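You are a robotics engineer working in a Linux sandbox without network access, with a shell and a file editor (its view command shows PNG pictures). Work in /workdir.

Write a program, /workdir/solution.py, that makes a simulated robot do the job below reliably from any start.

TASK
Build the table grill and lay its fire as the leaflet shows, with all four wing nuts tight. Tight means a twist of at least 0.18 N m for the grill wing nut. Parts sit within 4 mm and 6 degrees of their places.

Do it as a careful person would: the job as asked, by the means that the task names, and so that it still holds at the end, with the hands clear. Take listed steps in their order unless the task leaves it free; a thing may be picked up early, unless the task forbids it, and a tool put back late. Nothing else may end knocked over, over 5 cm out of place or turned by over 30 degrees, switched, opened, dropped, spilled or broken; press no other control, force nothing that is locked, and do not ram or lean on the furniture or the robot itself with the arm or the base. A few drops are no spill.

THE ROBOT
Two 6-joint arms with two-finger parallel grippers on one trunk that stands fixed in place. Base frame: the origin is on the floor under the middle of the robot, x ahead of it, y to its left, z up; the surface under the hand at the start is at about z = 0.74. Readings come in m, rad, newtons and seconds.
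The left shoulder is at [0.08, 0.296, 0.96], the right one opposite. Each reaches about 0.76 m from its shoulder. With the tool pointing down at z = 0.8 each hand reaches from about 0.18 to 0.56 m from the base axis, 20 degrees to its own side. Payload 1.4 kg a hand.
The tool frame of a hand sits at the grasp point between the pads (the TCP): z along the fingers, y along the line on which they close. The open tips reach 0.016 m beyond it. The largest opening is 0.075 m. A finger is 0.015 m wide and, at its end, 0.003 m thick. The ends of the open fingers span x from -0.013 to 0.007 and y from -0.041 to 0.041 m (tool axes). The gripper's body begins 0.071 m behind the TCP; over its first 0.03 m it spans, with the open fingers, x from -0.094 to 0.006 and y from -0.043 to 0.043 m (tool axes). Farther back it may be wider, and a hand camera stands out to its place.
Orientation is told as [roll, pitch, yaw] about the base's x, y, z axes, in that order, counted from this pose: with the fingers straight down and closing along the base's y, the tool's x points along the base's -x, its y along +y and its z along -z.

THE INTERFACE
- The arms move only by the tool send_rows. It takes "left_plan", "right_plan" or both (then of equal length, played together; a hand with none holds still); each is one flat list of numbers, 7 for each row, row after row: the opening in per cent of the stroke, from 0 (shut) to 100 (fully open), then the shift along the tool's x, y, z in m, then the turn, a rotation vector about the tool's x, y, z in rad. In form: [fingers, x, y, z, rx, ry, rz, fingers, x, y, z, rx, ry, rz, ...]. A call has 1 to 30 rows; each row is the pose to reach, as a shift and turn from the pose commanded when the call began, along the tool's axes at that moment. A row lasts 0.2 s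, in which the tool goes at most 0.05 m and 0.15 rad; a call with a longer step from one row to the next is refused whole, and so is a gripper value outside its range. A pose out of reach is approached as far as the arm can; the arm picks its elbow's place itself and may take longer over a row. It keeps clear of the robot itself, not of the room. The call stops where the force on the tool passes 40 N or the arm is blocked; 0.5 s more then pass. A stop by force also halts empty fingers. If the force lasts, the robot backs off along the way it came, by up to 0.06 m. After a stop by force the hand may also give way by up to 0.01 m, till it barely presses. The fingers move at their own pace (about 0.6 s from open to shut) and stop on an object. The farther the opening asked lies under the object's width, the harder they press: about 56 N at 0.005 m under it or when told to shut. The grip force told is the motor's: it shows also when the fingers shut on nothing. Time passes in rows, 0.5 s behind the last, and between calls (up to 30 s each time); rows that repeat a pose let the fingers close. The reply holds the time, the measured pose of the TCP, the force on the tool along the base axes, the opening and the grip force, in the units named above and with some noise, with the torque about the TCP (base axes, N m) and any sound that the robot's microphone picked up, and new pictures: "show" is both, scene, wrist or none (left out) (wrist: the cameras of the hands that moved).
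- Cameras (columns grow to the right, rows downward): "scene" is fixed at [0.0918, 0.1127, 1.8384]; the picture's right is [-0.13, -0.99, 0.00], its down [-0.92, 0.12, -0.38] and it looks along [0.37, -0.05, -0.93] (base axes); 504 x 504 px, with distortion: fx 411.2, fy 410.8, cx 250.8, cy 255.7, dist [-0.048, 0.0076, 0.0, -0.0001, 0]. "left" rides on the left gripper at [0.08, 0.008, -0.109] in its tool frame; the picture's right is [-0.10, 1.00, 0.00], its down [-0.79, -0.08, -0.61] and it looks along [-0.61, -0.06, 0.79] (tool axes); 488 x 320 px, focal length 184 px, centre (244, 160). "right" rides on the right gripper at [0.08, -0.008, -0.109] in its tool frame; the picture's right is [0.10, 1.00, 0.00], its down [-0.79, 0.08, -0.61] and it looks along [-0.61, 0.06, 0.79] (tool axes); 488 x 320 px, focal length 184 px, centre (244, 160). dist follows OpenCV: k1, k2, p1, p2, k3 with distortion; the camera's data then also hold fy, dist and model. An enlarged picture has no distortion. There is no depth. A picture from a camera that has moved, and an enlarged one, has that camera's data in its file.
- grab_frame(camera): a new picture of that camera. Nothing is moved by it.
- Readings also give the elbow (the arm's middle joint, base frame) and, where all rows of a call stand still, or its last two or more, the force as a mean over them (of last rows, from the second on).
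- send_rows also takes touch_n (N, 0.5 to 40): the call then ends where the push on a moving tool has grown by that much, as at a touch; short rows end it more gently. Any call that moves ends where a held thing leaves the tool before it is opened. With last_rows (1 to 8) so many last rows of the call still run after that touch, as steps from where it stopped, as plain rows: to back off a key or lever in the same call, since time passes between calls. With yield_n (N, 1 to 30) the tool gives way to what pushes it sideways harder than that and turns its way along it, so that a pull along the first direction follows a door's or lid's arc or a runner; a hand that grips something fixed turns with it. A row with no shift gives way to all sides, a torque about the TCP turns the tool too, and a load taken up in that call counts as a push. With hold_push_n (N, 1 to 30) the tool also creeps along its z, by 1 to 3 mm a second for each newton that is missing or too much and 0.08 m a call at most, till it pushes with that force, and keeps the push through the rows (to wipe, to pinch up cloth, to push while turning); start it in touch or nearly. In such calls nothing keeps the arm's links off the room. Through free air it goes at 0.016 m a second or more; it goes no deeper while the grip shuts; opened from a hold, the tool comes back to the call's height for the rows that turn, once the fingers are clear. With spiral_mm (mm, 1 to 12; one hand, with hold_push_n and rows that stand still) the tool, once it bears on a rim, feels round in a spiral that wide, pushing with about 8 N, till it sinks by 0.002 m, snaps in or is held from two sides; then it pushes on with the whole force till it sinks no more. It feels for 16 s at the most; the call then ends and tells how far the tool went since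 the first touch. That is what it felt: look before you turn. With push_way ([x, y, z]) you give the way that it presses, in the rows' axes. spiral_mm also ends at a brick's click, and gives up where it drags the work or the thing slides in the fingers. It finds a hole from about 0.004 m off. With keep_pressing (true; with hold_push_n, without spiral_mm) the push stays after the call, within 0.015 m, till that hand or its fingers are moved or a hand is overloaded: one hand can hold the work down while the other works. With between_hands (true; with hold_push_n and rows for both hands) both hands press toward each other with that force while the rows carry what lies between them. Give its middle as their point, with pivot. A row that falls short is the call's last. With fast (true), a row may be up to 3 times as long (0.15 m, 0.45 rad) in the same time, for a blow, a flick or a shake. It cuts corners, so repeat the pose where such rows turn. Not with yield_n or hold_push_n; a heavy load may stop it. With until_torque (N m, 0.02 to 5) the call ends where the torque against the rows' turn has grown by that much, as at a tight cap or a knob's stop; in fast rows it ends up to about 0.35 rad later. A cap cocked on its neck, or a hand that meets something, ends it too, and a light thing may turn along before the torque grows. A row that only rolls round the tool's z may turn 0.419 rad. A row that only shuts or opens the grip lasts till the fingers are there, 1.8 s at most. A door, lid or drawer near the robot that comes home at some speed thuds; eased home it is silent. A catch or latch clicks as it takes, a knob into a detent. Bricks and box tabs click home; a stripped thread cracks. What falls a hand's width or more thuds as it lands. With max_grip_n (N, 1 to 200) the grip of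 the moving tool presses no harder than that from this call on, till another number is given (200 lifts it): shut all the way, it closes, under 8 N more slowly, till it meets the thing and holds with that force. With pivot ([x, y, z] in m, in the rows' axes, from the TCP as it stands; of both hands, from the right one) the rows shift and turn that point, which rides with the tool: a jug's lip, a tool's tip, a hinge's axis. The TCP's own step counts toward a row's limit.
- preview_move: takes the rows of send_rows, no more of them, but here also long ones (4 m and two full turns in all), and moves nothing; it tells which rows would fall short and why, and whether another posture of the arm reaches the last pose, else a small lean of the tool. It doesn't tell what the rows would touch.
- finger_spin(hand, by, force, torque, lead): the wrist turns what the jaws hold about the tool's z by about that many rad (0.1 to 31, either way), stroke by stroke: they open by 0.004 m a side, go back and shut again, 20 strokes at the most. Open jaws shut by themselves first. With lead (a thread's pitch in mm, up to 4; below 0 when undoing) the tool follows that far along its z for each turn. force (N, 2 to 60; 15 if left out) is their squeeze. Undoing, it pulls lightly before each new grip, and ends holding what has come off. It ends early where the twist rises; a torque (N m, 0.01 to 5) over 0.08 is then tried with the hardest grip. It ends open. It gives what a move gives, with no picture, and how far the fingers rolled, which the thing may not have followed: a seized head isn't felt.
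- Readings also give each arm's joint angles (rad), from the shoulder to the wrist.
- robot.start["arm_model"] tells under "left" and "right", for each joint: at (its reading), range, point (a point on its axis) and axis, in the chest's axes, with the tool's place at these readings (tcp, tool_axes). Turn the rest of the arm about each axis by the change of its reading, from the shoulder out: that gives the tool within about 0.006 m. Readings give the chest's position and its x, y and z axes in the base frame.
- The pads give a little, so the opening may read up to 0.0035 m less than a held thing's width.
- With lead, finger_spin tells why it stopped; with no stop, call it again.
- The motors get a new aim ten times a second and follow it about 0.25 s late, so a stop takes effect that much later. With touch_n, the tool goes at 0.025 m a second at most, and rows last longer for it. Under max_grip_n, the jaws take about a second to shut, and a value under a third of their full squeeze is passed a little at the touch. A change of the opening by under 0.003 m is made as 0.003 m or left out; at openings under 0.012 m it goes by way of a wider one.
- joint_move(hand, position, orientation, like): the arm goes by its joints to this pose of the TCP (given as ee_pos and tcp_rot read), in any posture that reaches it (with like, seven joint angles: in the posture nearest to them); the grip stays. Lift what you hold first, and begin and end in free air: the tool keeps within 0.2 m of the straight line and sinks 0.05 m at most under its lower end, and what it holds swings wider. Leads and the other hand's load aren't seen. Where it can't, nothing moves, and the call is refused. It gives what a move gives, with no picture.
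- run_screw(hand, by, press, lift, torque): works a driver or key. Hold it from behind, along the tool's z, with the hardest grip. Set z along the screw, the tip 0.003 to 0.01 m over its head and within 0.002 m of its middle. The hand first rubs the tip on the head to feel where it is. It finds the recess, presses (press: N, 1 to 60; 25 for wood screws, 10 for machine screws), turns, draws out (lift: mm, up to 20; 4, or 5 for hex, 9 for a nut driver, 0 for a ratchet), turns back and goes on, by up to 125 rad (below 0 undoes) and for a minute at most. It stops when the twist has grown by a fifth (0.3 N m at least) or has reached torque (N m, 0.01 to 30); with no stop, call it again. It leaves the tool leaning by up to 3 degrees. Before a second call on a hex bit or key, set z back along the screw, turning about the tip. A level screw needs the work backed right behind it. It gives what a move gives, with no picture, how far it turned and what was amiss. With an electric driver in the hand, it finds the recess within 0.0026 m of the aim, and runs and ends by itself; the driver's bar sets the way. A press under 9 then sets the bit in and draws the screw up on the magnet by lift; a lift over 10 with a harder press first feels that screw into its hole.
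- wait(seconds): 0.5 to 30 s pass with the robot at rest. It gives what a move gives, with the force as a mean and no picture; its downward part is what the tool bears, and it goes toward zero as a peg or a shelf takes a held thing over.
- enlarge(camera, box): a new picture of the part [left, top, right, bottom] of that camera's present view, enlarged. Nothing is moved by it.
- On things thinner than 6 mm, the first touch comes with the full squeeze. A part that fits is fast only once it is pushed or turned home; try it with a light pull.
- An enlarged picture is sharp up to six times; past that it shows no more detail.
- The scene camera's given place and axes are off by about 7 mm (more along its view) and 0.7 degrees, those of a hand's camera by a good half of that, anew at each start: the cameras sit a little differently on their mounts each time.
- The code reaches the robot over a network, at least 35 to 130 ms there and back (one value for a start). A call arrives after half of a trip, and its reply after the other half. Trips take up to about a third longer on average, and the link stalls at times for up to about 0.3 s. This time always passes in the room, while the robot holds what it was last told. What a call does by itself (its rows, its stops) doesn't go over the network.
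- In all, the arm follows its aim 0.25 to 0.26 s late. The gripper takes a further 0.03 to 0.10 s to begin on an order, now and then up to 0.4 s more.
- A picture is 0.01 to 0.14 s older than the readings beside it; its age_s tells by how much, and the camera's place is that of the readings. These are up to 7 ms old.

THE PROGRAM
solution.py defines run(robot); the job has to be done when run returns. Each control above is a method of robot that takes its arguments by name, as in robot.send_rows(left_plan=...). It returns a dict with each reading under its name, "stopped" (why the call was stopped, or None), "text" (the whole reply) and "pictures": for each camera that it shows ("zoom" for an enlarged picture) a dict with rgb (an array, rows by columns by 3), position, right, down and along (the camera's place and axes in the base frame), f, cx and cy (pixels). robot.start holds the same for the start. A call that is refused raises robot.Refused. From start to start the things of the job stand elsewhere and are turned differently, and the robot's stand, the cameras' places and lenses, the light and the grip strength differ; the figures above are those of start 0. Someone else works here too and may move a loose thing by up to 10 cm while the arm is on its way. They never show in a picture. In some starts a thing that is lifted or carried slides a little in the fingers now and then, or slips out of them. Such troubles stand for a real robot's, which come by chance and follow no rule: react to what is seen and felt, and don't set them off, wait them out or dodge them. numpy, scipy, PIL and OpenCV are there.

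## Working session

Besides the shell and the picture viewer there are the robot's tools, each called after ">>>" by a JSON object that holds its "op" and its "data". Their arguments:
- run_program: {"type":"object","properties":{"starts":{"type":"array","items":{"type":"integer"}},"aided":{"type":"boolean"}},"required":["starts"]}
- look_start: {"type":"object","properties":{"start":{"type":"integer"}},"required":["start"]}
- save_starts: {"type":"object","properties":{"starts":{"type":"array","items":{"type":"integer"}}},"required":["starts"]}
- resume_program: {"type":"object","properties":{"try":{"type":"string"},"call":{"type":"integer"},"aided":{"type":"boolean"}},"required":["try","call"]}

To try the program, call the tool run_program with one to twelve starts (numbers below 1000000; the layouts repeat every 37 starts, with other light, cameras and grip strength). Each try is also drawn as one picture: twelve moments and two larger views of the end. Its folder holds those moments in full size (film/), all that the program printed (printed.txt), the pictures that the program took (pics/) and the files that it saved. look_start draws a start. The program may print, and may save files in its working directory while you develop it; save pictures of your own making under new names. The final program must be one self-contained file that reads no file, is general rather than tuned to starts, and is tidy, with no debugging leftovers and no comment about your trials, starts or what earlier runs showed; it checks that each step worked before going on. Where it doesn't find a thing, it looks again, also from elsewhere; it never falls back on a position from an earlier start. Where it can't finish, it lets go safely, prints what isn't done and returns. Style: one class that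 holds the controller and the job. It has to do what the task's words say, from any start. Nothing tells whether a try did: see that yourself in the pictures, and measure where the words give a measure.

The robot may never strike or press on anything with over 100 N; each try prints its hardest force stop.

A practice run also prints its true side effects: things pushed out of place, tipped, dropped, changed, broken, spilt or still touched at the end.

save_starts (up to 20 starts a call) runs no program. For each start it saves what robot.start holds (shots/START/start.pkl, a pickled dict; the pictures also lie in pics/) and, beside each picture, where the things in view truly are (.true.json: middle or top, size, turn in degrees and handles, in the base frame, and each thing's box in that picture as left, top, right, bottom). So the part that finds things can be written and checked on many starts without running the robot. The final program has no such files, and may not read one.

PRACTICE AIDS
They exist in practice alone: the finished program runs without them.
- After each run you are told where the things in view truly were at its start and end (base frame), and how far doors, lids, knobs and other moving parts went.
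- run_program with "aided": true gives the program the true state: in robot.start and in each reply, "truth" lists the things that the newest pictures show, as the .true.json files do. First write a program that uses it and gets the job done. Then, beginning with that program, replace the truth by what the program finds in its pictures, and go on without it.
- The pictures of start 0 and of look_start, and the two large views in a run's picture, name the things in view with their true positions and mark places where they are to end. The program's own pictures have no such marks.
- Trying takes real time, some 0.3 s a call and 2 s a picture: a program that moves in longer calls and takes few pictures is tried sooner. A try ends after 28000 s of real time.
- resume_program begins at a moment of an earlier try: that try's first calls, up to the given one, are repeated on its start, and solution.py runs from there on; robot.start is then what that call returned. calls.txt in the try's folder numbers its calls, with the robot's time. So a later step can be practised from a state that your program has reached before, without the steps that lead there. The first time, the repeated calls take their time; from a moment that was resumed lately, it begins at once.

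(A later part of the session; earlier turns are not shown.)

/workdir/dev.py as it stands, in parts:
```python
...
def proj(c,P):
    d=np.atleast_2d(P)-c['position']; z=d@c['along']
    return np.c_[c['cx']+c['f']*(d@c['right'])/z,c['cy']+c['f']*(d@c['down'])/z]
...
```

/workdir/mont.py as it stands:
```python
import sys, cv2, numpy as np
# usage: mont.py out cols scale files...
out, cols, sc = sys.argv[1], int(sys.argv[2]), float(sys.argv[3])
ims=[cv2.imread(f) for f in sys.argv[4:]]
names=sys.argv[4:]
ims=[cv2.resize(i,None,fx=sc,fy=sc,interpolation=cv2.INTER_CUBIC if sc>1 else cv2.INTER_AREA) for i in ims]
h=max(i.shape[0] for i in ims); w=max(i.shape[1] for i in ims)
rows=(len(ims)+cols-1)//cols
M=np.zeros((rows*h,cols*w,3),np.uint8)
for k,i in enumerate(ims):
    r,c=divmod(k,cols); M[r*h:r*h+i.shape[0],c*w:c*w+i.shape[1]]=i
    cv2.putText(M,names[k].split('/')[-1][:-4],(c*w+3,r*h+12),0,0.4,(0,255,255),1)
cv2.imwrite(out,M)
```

```bash
cd /workdir; ls runs; cat runs/$(ls runs | tail -1)/printed.txt | sed 's/, /,/g'
```

```text
001_start0
003_start0
004_start0
it [-3.8 -0.6  3.1] [0.3795,-0.05,0.8796] [-0.005,0.0,-0.002] [-3.5,-2.3,0.3] [0.604,0.712,0.0,1.257,1.175,1.576,0.606] 4.3
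it [-3.5 -0.3  3.2] [0.3803,-0.0497,0.8801] [0.005,0.003,0.002] [-7.6,-5.3,-1.7] [0.6,0.714,0.0,1.253,1.175,1.564,0.597] 5.1
it [-2.9  0.7  4. ] [0.3806,-0.049,0.8808] [0.005,0.0,0.004] [0.5,0.5,1.1] [0.602,0.714,0.0,1.251,1.175,1.566,0.599] 5.8
it [-2.1  0.9  3.5] [0.3808,-0.0498,0.8795] [0.001,0.002,0.003] [-5.6,-3.1,-0.4] [0.6,0.716,0.0,1.251,1.175,1.569,0.599] 6.6
it [-1.1  1.2  3.3] [0.381,-0.0497,0.8798] [0.003,0.0,0.003] [1.4,0.5,1.0] [0.6,0.716,0.0,1.251,1.175,1.569,0.599] 7.4
it [-0.2  1.5  3. ] [0.3809,-0.0497,0.8797] [0.002,0.002,0.0] [-1.3,-0.8,-0.2] [0.6,0.716,0.0,1.251,1.175,1.569,0.602] 8.1
0 1 [-2.   1.2  2.6] [0.3811,-0.05,0.8793] [0.002,0.002,-0.002] [-4.2,-2.3,-0.8] [0.6,0.717,0.0,1.251,1.175,1.569,0.6] 8.9
0 1 [-2.   2.   2.8] [0.3831,-0.0492,0.8795] [0.003,0.0,-0.002] [-8.0,-4.2,-2.1] [0.599,0.723,0.0,1.239,1.176,1.569,0.6] 9.6
0 1 [-1.6  2.9  1.8] [0.3855,-0.0483,0.8785] [0.003,-0.002,-0.003] [-5.1,-3.3,-0.3] [0.597,0.731,0.0,1.229,1.178,1.569,0.6] 10.4
0 1 [-1.   3.1  3. ] [0.3881,-0.0481,0.8797] [0.007,-0.007,-0.005] [-6.3,-3.1,-0.3] [0.593,0.735,0.0,1.216,1.18,1.569,0.599] 11.1
0 1 [-1.7  3.1  3.1] [0.3894,-0.0481,0.8798] [0.007,-0.007,-0.007] [-5.5,-3.0,-0.1] [0.592,0.738,0.0,1.21,1.182,1.569,0.599] 11.9
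0 1 [-1.9  2.7  3. ] [0.3912,-0.0485,0.8797] [0.007,-0.007,-0.007] [-5.6,-3.7,-0.4] [0.588,0.744,0.0,1.201,1.185,1.569,0.597] 12.7
0 1 [-1.8  3.1  3.3] [0.3933,-0.0481,0.88] [0.007,-0.007,-0.007] [-5.8,-3.2,-1.2] [0.588,0.756,0.0,1.182,1.196,1.569,0.595] 13.4
0 1 [-1.2  2.7  2.4] [0.3959,-0.0485,0.8791] [0.007,-0.007,-0.007] [-5.5,-3.8,-1.5] [0.583,0.764,0.0,1.169,1.197,1.569,0.592] 14.2
0 -1 [0.9 2.9 2.8] [0.396,-0.0483,0.8795] [0.009,-0.009,-0.007] [3.8,2.2,0.4] [0.583,0.763,0.0,1.171,1.197,1.569,0.592] 14.9
0 -1 [2.2 3.1 2.4] [0.3953,-0.0481,0.8791] [0.007,-0.007,-0.007] [1.8,0.8,0.6] [0.585,0.763,0.0,1.173,1.196,1.569,0.592] 15.7
0 -1 [1.5 1.6 0.2] [0.3926,-0.0496,0.8769] [0.002,0.002,-0.005] [3.9,1.2,0.6] [0.586,0.763,0.0,1.183,1.196,1.569,0.592] 16.4
0 -1 [-0.7  0.3 -3. ] [0.3884,-0.0509,0.8737] [-0.007,0.014,-0.003] [5.0,3.5,1.1] [0.588,0.761,0.0,1.199,1.196,1.569,0.592] 17.2
0 -1 [-0.3 -0.7 -5.5] [0.3868,-0.0519,0.8712] [-0.01,0.019,-0.004] [7.5,4.2,1.3] [0.588,0.761,0.0,1.211,1.19,1.569,0.592] 17.9
0 -1 [-0.8 -1.  -6.5] [0.3843,-0.0522,0.8702] [-0.01,0.019,-0.002] [9.8,6.0,-0.1] [0.592,0.754,0.0,1.227,1.183,1.569,0.593] 18.7
0 -1 [ 0.3 -0.9 -6.5] [0.3834,-0.0521,0.8702] [-0.012,0.021,-0.002] [4.9,3.4,-0.4] [0.593,0.752,0.0,1.232,1.182,1.569,0.593] 19.4
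0 -1 [-0.2 -1.2 -5.7] [0.3809,-0.0524,0.871] [-0.01,0.019,0.0] [6.1,3.7,-0.1] [0.595,0.74,0.0,1.25,1.175,1.569,0.595] 20.2
1 1 [-1.3 -2.3 -6. ] [0.3798,-0.0515,0.8707] [-0.012,0.021,0.0] [-1.4,-0.6,-0.4] [0.599,0.742,0.0,1.248,1.176,1.569,0.599] 20.9
1 1 [-1.8 -2.9 -6. ] [0.3793,-0.0501,0.8707] [-0.012,0.021,0.0] [-0.1,-1.5,-1.2] [0.602,0.74,0.0,1.248,1.176,1.569,0.602] 21.7
1 1 [-1.9 -2.  -4.7] [0.3792,-0.0472,0.872] [-0.009,0.015,0.0] [-3.2,-2.7,-1.6] [0.607,0.742,0.0,1.241,1.178,1.569,0.607] 22.4
1 1 [ 0.  -1.1 -2.3] [0.3811,-0.0443,0.8744] [-0.002,0.007,0.0] [0.1,0.0,-0.5] [0.611,0.742,0.0,1.23,1.176,1.569,0.611] 23.2
1 1 [-0.7 -1.6 -1.9] [0.3804,-0.0428,0.8748] [-0.002,0.005,0.0] [-4.1,-3.1,-1.0] [0.614,0.742,0.0,1.229,1.176,1.569,0.614] 24.0
1 1 [ 0.2 -0.9  0. ] [0.3813,-0.0401,0.8767] [0.004,0.0,0.0] [-2.4,-1.7,-0.5] [0.618,0.742,0.0,1.218,1.178,1.569,0.618] 24.7
1 1 [-0.4 -0.5  0.9] [0.3807,-0.0377,0.8776] [0.005,-0.004,0.0] [-4.4,-3.8,-0.5] [0.623,0.742,0.0,1.213,1.18,1.569,0.621] 25.4
1 1 [-0.6 -0.6  1.7] [0.3805,-0.0358,0.8784] [0.007,-0.005,0.0] [-3.8,-3.8,-1.0] [0.627,0.742,0.0,1.21,1.18,1.569,0.625] 26.2
1 -1 [0.2 1.1 2.5] [0.3813,-0.0361,0.8792] [0.009,-0.007,0.0] [-1.2,-2.0,-0.3] [0.625,0.742,0.0,1.208,1.182,1.569,0.625] 27.0
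1 -1 [0.8 2.2 2.5] [0.3819,-0.037,0.8792] [0.007,-0.007,-0.003] [-2.3,-2.4,0.1] [0.621,0.742,0.0,1.208,1.182,1.569,0.625] 27.7
1 -1 [1.2 3.9 2.5] [0.3823,-0.0373,0.8792] [0.009,-0.007,-0.003] [1.6,1.1,1.2] [0.621,0.742,0.0,1.208,1.182,1.569,0.625] 28.5
1 -1 [0.2 3.6 0.7] [0.3813,-0.0396,0.8774] [0.003,0.0,-0.005] [2.3,2.3,-0.1] [0.618,0.742,0.0,1.216,1.182,1.569,0.623] 29.2
1 -1 [-1.4  2.1 -1.4] [0.3797,-0.0431,0.8753] [-0.004,0.009,-0.007] [2.3,1.7,1.0] [0.613,0.74,0.0,1.229,1.182,1.569,0.621] 30.0
1 -1 [-2.2  2.  -3.1] [0.3789,-0.0452,0.8736] [-0.007,0.014,-0.007] [3.7,2.3,0.8] [0.611,0.74,0.0,1.236,1.18,1.569,0.618] 30.7
1 -1 [-2.5  2.4 -4.5] [0.3786,-0.0468,0.8722] [-0.009,0.018,-0.007] [3.8,3.6,0.7] [0.607,0.74,0.0,1.243,1.178,1.569,0.616] 31.5
1 -1 [-3.3  2.1 -5.8] [0.3778,-0.0491,0.8709] [-0.012,0.021,-0.007] [5.5,3.5,0.4] [0.606,0.738,0.0,1.253,1.173,1.569,0.613] 32.2
2 1 [-3.4  1.8 -7.8] [0.3777,-0.0494,0.8709] [-0.012,0.021,-0.007] [2.9,2.7,-1.1] [0.604,0.738,0.0,1.253,1.175,1.569,0.613] 33.0
2 1 [-3.3  1.6 -8.7] [0.3778,-0.0496,0.872] [-0.012,0.021,-0.007] [1.0,2.4,-1.6] [0.604,0.737,0.0,1.253,1.176,1.569,0.611] 33.7
2 1 [-3.1  1.8 -9.1] [0.378,-0.0494,0.8736] [-0.009,0.018,-0.007] [1.2,1.7,-1.8] [0.604,0.731,0.0,1.253,1.178,1.569,0.613] 34.5
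2 1 [ -3.6   1.4 -11. ] [0.3775,-0.0498,0.8737] [-0.011,0.019,-0.007] [0.5,0.0,-1.2] [0.604,0.731,0.0,1.253,1.18,1.569,0.613] 35.2
2 1 [ -3.6   1.1 -10.2] [0.3775,-0.0501,0.8765] [-0.011,0.019,-0.007] [0.1,0.6,-2.8] [0.604,0.728,0.0,1.246,1.189,1.569,0.611] 36.0
2 1 [ -3.5   0.8 -10.5] [0.3776,-0.0504,0.8782] [-0.012,0.021,-0.007] [-0.1,0.3,-2.2] [0.604,0.73,0.0,1.239,1.197,1.569,0.611] 36.7
2 1 [ -4.    0.6 -10.4] [0.3771,-0.0506,0.8803] [-0.012,0.021,-0.007] [0.1,0.0,-1.9] [0.602,0.726,0.0,1.237,1.204,1.569,0.611] 37.5
2 1 [ -3.8   1.  -10.3] [0.3773,-0.0502,0.8824] [-0.011,0.019,-0.007] [-0.6,1.0,-2.3] [0.602,0.726,0.0,1.229,1.211,1.569,0.611] 38.2
2 -1 [-3.3  0.9 -8.5] [0.3778,-0.0503,0.8822] [-0.011,0.019,-0.007] [0.4,1.4,-1.8] [0.602,0.726,0.0,1.229,1.21,1.569,0.609] 39.0
2 -1 [-2.7  1.  -6.7] [0.3784,-0.0502,0.882] [-0.009,0.018,-0.007] [5.3,4.0,0.0] [0.602,0.724,0.0,1.229,1.208,1.569,0.609] 39.7
2 -1 [-2.7  1.1 -4.9] [0.3784,-0.0501,0.8818] [-0.011,0.018,-0.007] [1.8,2.0,-0.2] [0.602,0.726,0.0,1.229,1.208,1.569,0.609] 40.5
2 -1 [-3.1  1.3 -4.4] [0.378,-0.0499,0.8803] [-0.009,0.018,-0.007] [6.9,5.6,1.0] [0.602,0.724,0.0,1.236,1.199,1.569,0.609] 41.2
2 -1 [-2.6  1.5 -2.8] [0.3785,-0.0497,0.8799] [-0.009,0.016,-0.007] [4.5,3.3,1.0] [0.602,0.726,0.0,1.236,1.197,1.569,0.609] 42.0
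2 -1 [-3.   1.3 -3.1] [0.3781,-0.0499,0.8776] [-0.009,0.016,-0.007] [3.8,2.9,0.7] [0.602,0.726,0.0,1.246,1.189,1.569,0.609] 42.8
2 -1 [-1.8  1.7 -1.8] [0.3793,-0.0495,0.8769] [-0.005,0.01,-0.007] [4.5,2.8,1.0] [0.602,0.726,0.0,1.248,1.18,1.569,0.609] 43.5
2 -1 [-2.2  1.5 -2.1] [0.3789,-0.0497,0.8746] [-0.005,0.01,-0.007] [5.8,3.8,1.1] [0.602,0.726,0.0,1.257,1.171,1.569,0.609] 44.2
r0 1 [-2.2  1.2 -2.6] [0.3789,-0.05,0.8741] [-0.004,0.012,-0.009] [3.4,2.3,0.6] [0.602,0.726,0.0,1.258,1.169,1.567,0.609] 45.0
r0 1 [-2.2  0.5 -6.3] [0.3789,-0.0507,0.8704] [0.002,0.016,-0.011] [2.7,2.3,-1.3] [0.597,0.724,0.0,1.278,1.152,1.56,0.607] 45.8
r0 1 [-1.1 -0.1 -6.1] [0.38,-0.0513,0.8706] [0.014,0.009,-0.007] [8.3,5.1,0.3] [0.592,0.714,0.0,1.292,1.134,1.555,0.6] 46.6
r0 1 [-1.5 -0.2 -6.1] [0.3796,-0.0514,0.8706] [0.022,0.011,-0.009] [5.4,5.2,0.3] [0.59,0.709,0.0,1.3,1.127,1.546,0.599] 47.4
r0 1 [-2.3 -0.5 -5.9] [0.3788,-0.0517,0.8708] [0.037,0.01,-0.014] [5.0,4.3,-0.5] [0.585,0.698,0.0,1.321,1.112,1.534,0.599] 48.1
r0 1 [-2.7  0.  -5.8] [0.3784,-0.0512,0.8709] [0.042,0.014,-0.009] [2.8,2.4,0.5] [0.585,0.698,0.0,1.319,1.112,1.529,0.593] 48.9
r0 -1 [-2.3 -0.6 -5.8] [0.3788,-0.0518,0.8709] [0.042,0.014,-0.009] [3.2,2.7,0.2] [0.583,0.698,0.0,1.319,1.112,1.529,0.592] 49.6
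r0 -1 [-2.5 -0.6 -5.9] [0.3786,-0.0518,0.8708] [0.038,0.013,-0.007] [2.7,1.9,-0.9] [0.585,0.698,0.0,1.319,1.112,1.532,0.593] 50.4
r0 -1 [-2.1 -0.4 -2.7] [0.379,-0.0516,0.874] [0.031,0.011,-0.005] [-6.1,-4.8,-1.7] [0.586,0.7,0.0,1.304,1.129,1.538,0.592] 51.1
r0 -1 [-1.1 -0.1 -1.2] [0.38,-0.0513,0.8755] [0.028,0.005,-0.004] [-4.1,-3.2,-0.3] [0.588,0.7,0.0,1.297,1.133,1.545,0.593] 51.9
r0 -1 [0.4 0.7 1.5] [0.3815,-0.0505,0.8782] [0.024,-0.005,-0.002] [0.8,-0.2,-0.5] [0.593,0.7,0.0,1.285,1.141,1.553,0.595] 52.6
r0 -1 [0.7 0.9 2.3] [0.3818,-0.0503,0.879] [0.012,-0.007,0.002] [-2.5,-1.6,-0.5] [0.597,0.707,0.0,1.269,1.155,1.566,0.597] 53.4
r1 1 [-0.3  0.4  2.1] [0.3808,-0.0508,0.8788] [0.005,0.005,-0.004] [-5.5,-4.5,-0.9] [0.597,0.716,0.0,1.255,1.173,1.564,0.599] 54.1
r1 1 [0.6 0.9 2.3] [0.3817,-0.0503,0.879] [0.003,0.011,-0.002] [-4.3,-3.6,-0.3] [0.597,0.726,0.0,1.241,1.183,1.562,0.599] 54.9
r1 1 [ 0.1 -0.2  2.5] [0.3812,-0.0514,0.8792] [-0.002,0.024,-0.005] [-6.8,-3.9,-1.0] [0.593,0.737,0.0,1.222,1.204,1.559,0.599] 55.6
r1 1 [0.2 0.2 2.1] [0.3813,-0.051,0.8788] [-0.007,0.035,-0.005] [-5.5,-3.5,-0.3] [0.592,0.752,0.0,1.201,1.223,1.557,0.599] 56.4
r1 1 [-0.3  1.1  2.6] [0.3808,-0.0501,0.8793] [-0.003,0.045,-0.007] [-5.4,-2.8,0.1] [0.592,0.759,0.0,1.187,1.234,1.548,0.597] 57.1
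r1 1 [0.  0.7 2.4] [0.3811,-0.0505,0.8791] [-0.002,0.056,-0.009] [-5.9,-3.2,0.3] [0.586,0.768,0.0,1.175,1.246,1.539,0.595] 57.9
r1 -1 [1.8 2.3 2.6] [0.3829,-0.0489,0.8793] [0.002,0.049,-0.007] [6.3,4.8,1.7] [0.59,0.768,0.0,1.173,1.239,1.541,0.595] 58.6
r1 -1 [1.  1.8 1.8] [0.3821,-0.0494,0.8785] [0.0,0.05,-0.007] [2.3,1.6,0.8] [0.59,0.768,0.0,1.176,1.239,1.543,0.597] 59.4
r1 -1 [-1.5 -0.1 -5.2] [0.3796,-0.0513,0.8715] [-0.007,0.052,-0.007] [5.9,2.8,-0.7] [0.59,0.764,0.0,1.21,1.215,1.548,0.597] 60.1
r1 -1 [-1.9 -0.2 -6. ] [0.3792,-0.0514,0.8707] [-0.007,0.049,-0.005] [7.2,5.1,-0.8] [0.592,0.761,0.0,1.218,1.206,1.55,0.597] 60.9
r1 -1 [-1.9 -0.7 -5.6] [0.3792,-0.0519,0.8711] [-0.008,0.037,-0.005] [5.2,2.8,-0.3] [0.593,0.749,0.0,1.236,1.192,1.557,0.597] 61.7
r1 -1 [-1.4 -1.1 -6. ] [0.3797,-0.0523,0.8707] [-0.009,0.023,-0.004] [5.0,2.4,0.4] [0.595,0.738,0.0,1.255,1.173,1.566,0.599] 62.4
r2 1 [-1.2 -0.7 -6.1] [0.3799,-0.0519,0.8706] [-0.009,0.02,0.0] [5.1,2.6,0.5] [0.597,0.738,0.0,1.255,1.171,1.567,0.597] 63.2
r2 1 [-1.4 -0.9 -6.1] [0.3797,-0.0521,0.8706] [-0.009,0.021,0.009] [5.7,2.9,0.1] [0.597,0.738,0.0,1.255,1.171,1.567,0.588] 63.9
r2 1 [-1.2 -0.6 -6.2] [0.3799,-0.0518,0.8705] [-0.01,0.016,0.021] [6.4,4.0,-0.3] [0.6,0.737,0.0,1.255,1.169,1.571,0.579] 64.7
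r2 1 [-1.5 -1.6 -6.5] [0.3796,-0.0528,0.8702] [-0.01,0.019,0.031] [-0.8,-0.8,-1.3] [0.599,0.738,0.0,1.255,1.171,1.569,0.569] 65.4
r2 1 [-1.8 -0.9 -6.1] [0.3793,-0.0521,0.8706] [-0.009,0.017,0.038] [3.0,1.9,-0.6] [0.602,0.738,0.0,1.255,1.169,1.569,0.562] 66.2
r2 1 [-1.9 -1.6 -6.2] [0.3792,-0.0528,0.8705] [-0.009,0.017,0.054] [1.7,1.0,-1.5] [0.602,0.738,0.0,1.255,1.169,1.569,0.546] 66.9
r2 -1 [-1.9 -1.6 -6.3] [0.3792,-0.0528,0.8704] [-0.009,0.02,0.052] [1.5,0.1,-1.0] [0.602,0.738,0.0,1.255,1.169,1.569,0.548] 67.7
r2 -1 [-1.9 -1.6 -6.1] [0.3792,-0.0528,0.8706] [-0.011,0.019,0.047] [0.6,1.4,-0.5] [0.6,0.738,0.0,1.255,1.171,1.569,0.553] 68.4
r2 -1 [-1.7 -1.1 -6.2] [0.3794,-0.0523,0.8705] [-0.009,0.018,0.037] [1.8,1.3,-0.8] [0.6,0.738,0.0,1.255,1.169,1.569,0.564] 69.2
r2 -1 [-1.5 -1.  -6.5] [0.3796,-0.0522,0.8702] [-0.009,0.018,0.026] [3.6,2.2,0.1] [0.6,0.738,0.0,1.255,1.169,1.569,0.574] 70.0
r2 -1 [-1.6 -0.5 -6.6] [0.3795,-0.0517,0.8701] [-0.01,0.018,0.015] [2.5,1.3,-0.8] [0.6,0.738,0.0,1.255,1.169,1.569,0.585] 70.7
r2 -1 [-1.2 -0.2 -6.1] [0.3799,-0.0514,0.8706] [-0.011,0.017,0.006] [4.1,2.2,-0.7] [0.599,0.738,0.0,1.255,1.169,1.569,0.593] 71.5
wait [-1.2 -0.2 -6.2] [0.3799,-0.0514,0.8705] [-0.011,0.017,0.006] [4.7,2.8,-0.6] [0.599,0.738,0.0,1.255,1.169,1.569,0.593] 73.0
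wait [-1.2 -0.2 -6.2] [0.3799,-0.0514,0.8705] [-0.011,0.017,0.006] [5.1,2.3,-1.1] [0.599,0.738,0.0,1.255,1.169,1.569,0.593] 74.5
wait [-1.2 -0.2 -6.2] [0.3799,-0.0514,0.8705] [-0.011,0.017,0.006] [4.1,2.4,0.2] [0.599,0.738,0.0,1.255,1.169,1.569,0.593] 76.1
1 oor
2 oor
3 oor
4 oor
5 oor
6 oor
7 oor
9 oor
10 oor
11 oor
12 oor
13 oor
14 oor
15 oor
16 oor
17 oor
19 oor
20 oor
21 oor
0 oor
1 oor
3 oor
4 oor
6 oor
9 oor
10 oor
11 oor
13 oor
14 oor
15 oor
17 oor
18 oor
21 oor
```

```bash
cd /workdir
cat > geo.py <<'E'
import numpy as np, cv2
from types import SimpleNamespace as Bag
from scipy.spatial import ConvexHull
from scipy.spatial.transform import Rotation

MM = 0.001


# ---------------------------------------------------------------- poses

def pose(position=(0, 0, 0), turn=(0, 0, 0)):
    """A 4x4 pose from a position and a rotation vector or matrix."""
    T = np.eye(4)
    turn = np.asarray(turn, float)
    T[:3, :3] = turn if turn.ndim == 2 else cv2.Rodrigues(turn)[0]
    T[:3, 3] = position
    return T


def flat(x, y, z, yaw=0.0):
    return pose((x, y, z), (0, 0, yaw))


def inv(T):
    return pose(-T[:3, :3].T @ T[:3, 3], T[:3, :3].T)


def apply(T, points):
    return np.asarray(points, float) @ T[:3, :3].T + T[:3, 3]


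def rotvec(R):
    return Rotation.from_matrix(R[:3, :3]).as_rotvec()


def step(v):
    """The pose of a shift and turn given as six numbers."""
    return pose(v[:3], v[3:])


def unstep(T):
    return np.r_[T[:3, 3], rotvec(T)]


def yaw_of(T):
    return float(np.arctan2(T[1, 0], T[0, 0]))


def wrap(angle, period=2 * np.pi):
    return (angle + period / 2) % period - period / 2


def norm(v):
    return np.linalg.norm(v, axis=-1)


# ---------------------------------------------------------------- shapes

def prism(outline, low, high, axis=2):
    """Corners (mm) of a convex outline drawn out along an axis."""
    outline = np.asarray(outline, float)
    return np.vstack([np.insert(outline, axis, end, axis=1) for end in (low, high)])


def block(x, y, z):
    """Corners of a box; a single number stands for the span from minus to plus that."""
    x, y, z = [(-s, s) if np.isscalar(s) else s for s in (x, y, z)]
    return prism([(a, b) for a in x for b in y], *z)


def ring(radius, centre=(0, 0), sides=16):
    angles = np.arange(sides) * 2 * np.pi / sides
    return np.c_[np.cos(angles), np.sin(angles)] * radius + centre


def mirrored(solids, *axes):
    for axis in axes:
        solids = solids + [s * np.where(np.arange(3) == axis, -1, 1) for s in solids]
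    return solids


def walls(half_x, half_y, thick, z, centre=(0, 0)):
    """Four walls round a rectangle with these inner half sizes."""
    sides = mirrored([block((half_x, half_x + thick), half_y + thick, z)], 0)
    sides += mirrored([block(half_x, (half_y, half_y + thick), z)], 1)
    return [s + (*centre, 0) for s in sides]


def depth_in(planes, points):
    """How deep each point lies in a union of convex solids (negative outside)."""
    return -(np.tensordot(points, planes[..., :3], (1, 2)) + planes[..., 3]).max(2).min(1)


def shape(solids, holes=(), spacing=1.5):
    """Half-spaces and points along the real edges of a union of convex solids.

    A hole is (x, y, z, radius): a circle drawn on a face that looks up.
    """
    faces, edges = [], []
    for corners in solids:
        hull = ConvexHull(corners * MM)
        faces.append(np.unique(hull.equations.round(7), axis=0))
        for i, neighbours in enumerate(hull.neighbors):
            for k, j in enumerate(neighbours):
                first, second = hull.equations[i, :3], hull.equations[j, :3]
                if i < j and first @ second < 0.9999:
                    edges.append((*hull.points[np.delete(hull.simplices[i], k)], first, second))
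    most = max(len(f) for f in faces)
    planes = np.array([f[np.arange(most) % len(f)] for f in faces])
    solid_edges = len(edges)
    for x, y, z, radius in holes:
        rim = np.insert(ring(radius, (x, y)), 2, z, axis=1) * MM
        for a, b in zip(rim, np.roll(rim, 1, 0)):
            inward = np.array([x, y, z]) * MM - (a + b) / 2
            edges.append((a, b, (0, 0, 1), inward / norm(inward)))
    start, end, first, second = np.array(edges).transpose(1, 0, 2)
    length = norm(end - start)
    count = np.maximum(1, (length / (spacing * MM)).round()).astype(int)
    edge = np.repeat(np.arange(len(edges)), count)
    along = np.concatenate([(np.arange(n) + 0.5) / n for n in count])
    points = start[edge] + along[:, None] * (end - start)[edge]
    tangent, first, second = ((end - start) / length[:, None])[edge], first[edge], second[edge]
    # Where solids adjoin, an edge that has matter on half or all of its round is a seam.
    side = np.cross(tangent, first)
    filled = sum(depth_in(planes, points + 0.0002 * (np.cos(a) * first + np.sin(a) * side)) > 0
                 for a in (np.arange(8) + 0.5) * np.pi / 4)
    soft = (first * second).sum(1) > 0.8
    alone = depth_in(planes, points + 0.0002 * (first + second)) < 0
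    keep = (edge >= solid_edges) | (alone & (soft | (filled != 4)))
    corners = np.vstack(solids) * MM
    return Bag(planes=planes, points=points[keep], tangent=tangent[keep], first=first[keep],
               second=second[keep], soft=soft[keep], span=(length / count)[edge][keep],
               low=corners.min(0), high=corners.max(0), corners=corners)


def hidden(body, eye, points, margin=-0.00015):
    """Which points the body, grown by the margin, hides from the eye (all in its frame)."""
    rays = (points - eye).astype(np.float32)
    with np.errstate(divide="ignore", invalid="ignore"):
        ends = np.sort([(body.low - 0.004 - eye) / rays, (body.high + 0.004 - eye) / rays], axis=0)
        near = np.flatnonzero(ends[0].max(1) < np.minimum(ends[1].min(1), 1))
        rate = np.tensordot(body.planes[..., :3].astype(np.float32), rays[near], (2, 1))
        meet = (margin - body.planes[..., 3] - body.planes[..., :3] @ eye)[..., None].astype(np.float32) / rate
    enter = np.where(rate < 0, meet, 0).max(1)
    leave = np.where(rate >= 0, meet, 1).min(1)
    result = np.zeros(len(points), bool)
    result[near] = (enter < np.minimum(leave, 1)).any(0)
    return result


# ---------------------------------------------------------------- pictures

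def view_of(picture):
    """A picture with its lens, its told pose and channels that shade changes little."""
    log = np.log(cv2.GaussianBlur(picture["rgb"].astype(np.float32), (0, 0), 0.7) + 12)
    red, green, blue = log.transpose(2, 0, 1)
    tones = np.dstack([(red + green + blue) / 3, 1.5 * (red - blue), 1.5 * (red + blue) - 3 * green])
    told = pose(picture["position"], Rotation.from_matrix(
        np.c_[picture["right"], picture["down"], picture["along"]]).as_matrix())
    return Bag(rgb=picture["rgb"], tones=tones, f=picture["f"], told=told,
               centre=np.array([picture["cx"], picture["cy"]]) - PIXEL_MIDDLE, size=np.array(tones.shape[1::-1]))

PIXEL_MIDDLE = 0.5

def project(view, points):
    """Pixels of points given in the camera's frame."""
    return view.centre + view.f * points[..., :2] / np.maximum(points[..., 2:], 1e-4)


def visible_edges(view, body, T, screens=(), gap=4.0):
    """Edge points of a body at T (camera frame) that show, about gap pixels apart.

    Screens are (body, pose, margin) of other things that may stand in front.
    """
    eye = inv(T)[:3, 3]
    towards = eye - body.points
    front = [(towards * n).sum(1) > 0 for n in (body.first, body.second)]
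    points = apply(T, body.points)
    pixels = project(view, points)
    run = project(view, points + body.tangent @ T[:3, :3].T * body.span[:, None]) - pixels
    keep = np.where(body.soft, front[0] != front[1], front[0] | front[1]) & (points[:, 2] > 0.02)
    keep &= ((pixels > 3) & (pixels < view.size - 4)).all(1)
    index = np.flatnonzero(keep)
    index = index[np.diff(np.cumsum(norm(run[index])) // gap, prepend=-1) > 0]
    index = index[~hidden(body, eye, body.points[index])]
    for other, place, margin in screens:
        back = inv(place)
        index = index[~hidden(other, back[:3, 3], apply(back, points[index]), margin)]
    return index


def edge_profiles(view, points, tangent, reach, pitch=0.5):
    """Edge strength across each edge point (camera frame), from -reach to reach pixels."""
    pixels = project(view, points)
    along = project(view, points + 1e-4 * tangent) - pixels
    along /= norm(along)[:, None] + 1e-12
    across = along[:, ::-1] * (-1, 1)
    offsets = np.arange(-reach - 2 * pitch, reach + 2.5 * pitch, pitch)
    total = 0
    for shift in (-1.5, 0, 1.5):
        at = ((pixels + shift * along)[:, None] + offsets[:, None] * across[:, None]).astype(np.float32)
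        total = total + cv2.remap(view.tones, at, None, cv2.INTER_CUBIC, borderMode=cv2.BORDER_REPLICATE)
    slope = (total[:, 3:-1] - total[:, 1:-3]) / (6 * pitch)
    return norm(slope), across
E
cat > kin.py <<'E'
from geo import *
JO=[0,1,3,4,5,6]
R0=np.diag([-1.,1,-1])
def arm_of(start,h):
    m=start['arm_model'][h]
    C=pose(start['chest position'],Rotation.from_matrix(np.array(start['chest axes']).T).as_matrix())
    ax=np.array(m['axis'])[JO]; ax/=norm(ax)[:,None]
    return Bag(at=np.array(m['at'])[JO],point=apply(C,np.array(m['point'])[JO]),axis=ax@C[:3,:3].T,range=np.array(m['range'])[JO],
      tool=C@pose(m['tcp'],Rotation.from_matrix(np.array(m['tool_axes']).T).as_matrix()))
def fk(a,q,jac=False):
    T=np.eye(4); P=[];A=[]
    for p,w,d in zip(a.point,a.axis,q-a.at):
        P.append(apply(T,p)); A.append(T[:3,:3]@w)
        R=cv2.Rodrigues(w*d)[0]; T=T@pose(p-R@p,R)
    T=T@a.tool
    if not jac: return T
    A=np.array(A); return T,np.r_[np.cross(A,T[:3,3]-np.array(P)).T,A.T]
def ik(a,T,q):
    for i in range(20):
        S,J=fk(a,q,True); e=np.r_[T[:3,3]-S[:3,3],rotvec(T[:3,:3]@S[:3,:3].T)]
        if norm(e)<1e-7: break
        q=q+np.clip(np.linalg.solve(J.T@J+1e-7*np.eye(6),J.T@e),-.4,.4)
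    return q
def read(r,h): return pose(r[h+'_ee_pos'],Rotation.from_euler('xyz',r[h+'_tcp_rot']).as_matrix()@R0)
E
python3 - <<'E'
from kin import *
import pickle
np.set_printoptions(precision=4,suppress=True,linewidth=170)
L=pickle.load(open('runs/004_start0/log.pkl','rb'))
st=L[0][2]
A={h:arm_of(st,h) for h in('left','right')}
print([k for k in L[-1][2].keys()]); print(L[-2][2].keys()); print(L[-2][2]['text'])
for i,(n,k,r) in enumerate(L):
    if n=='send_rows' and (i>97 or i%10==0) and i%3==0:
        h=list(k)[0][:-5]
        q=np.array(r[h+'_joint angles'])[JO]
        T=read(r,h); S=fk(A[h],q)
        print(i,h,unstep(inv(S)@T)*1000, (ik(A[h],T,q)-q)*1000)
        if i+1<len(L) and L[i+1][0]=='grab_frame':
            c=L[i+1][2]['pictures'][h]; C=pose(c['position'],np.c_[c['right'],c['down'],c['along']])
            print('     cam',unstep(inv(T)@C)*1000)
E
```

```text
['stopped', 'text', 'time', 'left_ee_pos', 'left_tcp_rot', 'left_contact_force', 'left_ft_torque', 'left_grip_width', 'left_grip_force', 'left_joint angles', 'left_elbow', 'right_ee_pos', 'right_tcp_rot', 'right_contact_force', 'right_ft_torque', 'right_grip_width', 'right_grip_force', 'right_joint angles', 'right_elbow', "left joints allow a turn about the tool's z of", 'chest position', 'chest axes', 'pictures', 'wall']
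dict_keys(['stopped', 'text', 'taken', 'pictures', 'wall'])
taken
30 right [ 0.461  -0.1616  0.2316 -0.5625  1.861  -0.4302] [-0.2327 -0.5577  2.218  -0.4684 -1.537  -0.6659]
60 right [ 0.3785 -0.1635  0.4891  1.5277  1.6132 -0.2225] [0.3616 1.0318 0.4999 0.6539 0.3537 0.0853]
90 right [ 0.2644 -0.0239  0.1696 -0.6707 -0.151  -0.5409] [ 0.1433 -1.3783  2.9935 -2.1063 -0.4842 -0.3967]
102 right [ 0.3031  0.4237  0.0964 -0.0956  0.6745  0.6944] [ 0.6844 -7.7929 16.4541 -7.9243  0.0927  1.4218]
     cam [  79.8191   -8.4619 -110.261  -533.8035 -482.3348 1414.0448]
108 right [-0.137   1.0265 -0.2135 -1.4938 -2.1085 -2.0681] [  1.7234 -15.9318  31.3852 -17.3832  -1.3098  -0.5291]
     cam [  80.0666   -8.2469 -110.559  -532.9116 -482.0598 1415.4725]
114 right [ 0.0971 -0.1528  0.6043  0.3075  1.7629  0.3849] [-0.2256  4.4532 -6.1616  3.5131 -0.0542  0.0613]
     cam [  80.2094   -8.3186 -110.564  -533.9277 -482.9679 1414.4551]
120 right [0.3659 0.1016 0.591  0.3565 0.6238 1.2172] [ 0.3486 -7.3051 17.0965 -9.1436  0.304   1.5261]
     cam [  79.8945   -8.3944 -110.4566 -534.3531 -481.3619 1415.0382]
126 right [-0.0074  0.3138  0.0938  0.4046 -1.0987  0.1373] [ 0.7722 -6.5135 13.1967 -7.7827  0.5979  0.9688]
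     cam [  79.8702   -8.4333 -110.2517 -532.9117 -481.7291 1415.0514]
132 right [ 0.353   0.2827  0.5524 -1.1222  1.3947 -1.7469] [ 0.161   0.6603  1.2968 -0.1713  0.0644 -1.6473]
     cam [  80.012    -8.0033 -109.901  -534.1036 -483.5294 1415.8918]
138 right [-0.0179  0.3317 -0.0103 -0.3155  0.1733 -1.8454] [ 0.71   -0.588   1.281  -0.405  -0.1587 -1.1257]
     cam [  79.8722   -7.9894 -110.4029 -534.0097 -483.0118 1415.0726]
141 left [ 0.5512  0.1609 -0.0409  0.1648  1.0565 -0.4345] [-0.5295 -1.5722  2.5513  0.0308  0.0079  0.0395]
     cam [  79.675     8.037  -107.4097 -496.2136 -547.8935 1601.2751]
147 left [-0.2452  0.333   0.3724 -0.7045 -1.2039 -1.9269] [-0.4536 -2.0116  4.8659 -2.8983  1.3836  1.4717]
     cam [  80.0888    7.8426 -107.8902 -495.8988 -546.4499 1601.5265]
153 left [ 0.402  -0.0221  0.3055 -1.699   0.3119 -0.4508] [ 0.4002 -3.1274  6.8179 -3.8547  1.7043  0.8544]
     cam [  79.9106    7.979  -107.6209 -494.4073 -547.5331 1601.3755]
159 left [ 0.1746 -0.1451  0.3513 -0.3323 -0.6998  0.5754] [ 0.2923 -3.2272  7.256  -4.7455  0.2187 -0.3646]
     cam [  79.9276    7.8613 -107.8011 -495.4623 -546.9326 1601.0619]
165 left [ 0.2578  0.123   0.0806 -0.1444 -1.1774 -0.5206] [-0.0688 -2.3894  4.0047 -2.796   0.3891  0.139 ]
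     cam [  80.1783    7.919  -108.0032 -494.8968 -546.2099 1602.1475]
171 left [ 0.0284 -0.0964 -0.2098 -0.7274 -1.6653 -0.2011] [ 0.7585 -1.8406  2.5388 -1.7505  1.3688  0.7518]
     cam [  80.2031    8.3757 -107.8099 -494.5955 -546.9736 1600.7747]
177 left [ 0.4143 -0.2244  0.0679 -0.1393 -0.4954  0.9604] [ 0.6839 -4.3907  8.262  -4.4502  0.196  -0.2052]
     cam [  79.9758    8.1502 -107.8683 -495.9504 -545.6828 1600.4148]
183 left [ 0.4698 -0.128   0.7161 -0.1785  1.5333  1.3177] [ 0.6959 -1.8105  6.3854 -3.1317  0.2078 -0.8598]
     cam [  80.1055    7.8372 -107.9087 -497.0238 -547.2162 1600.333 ]
```

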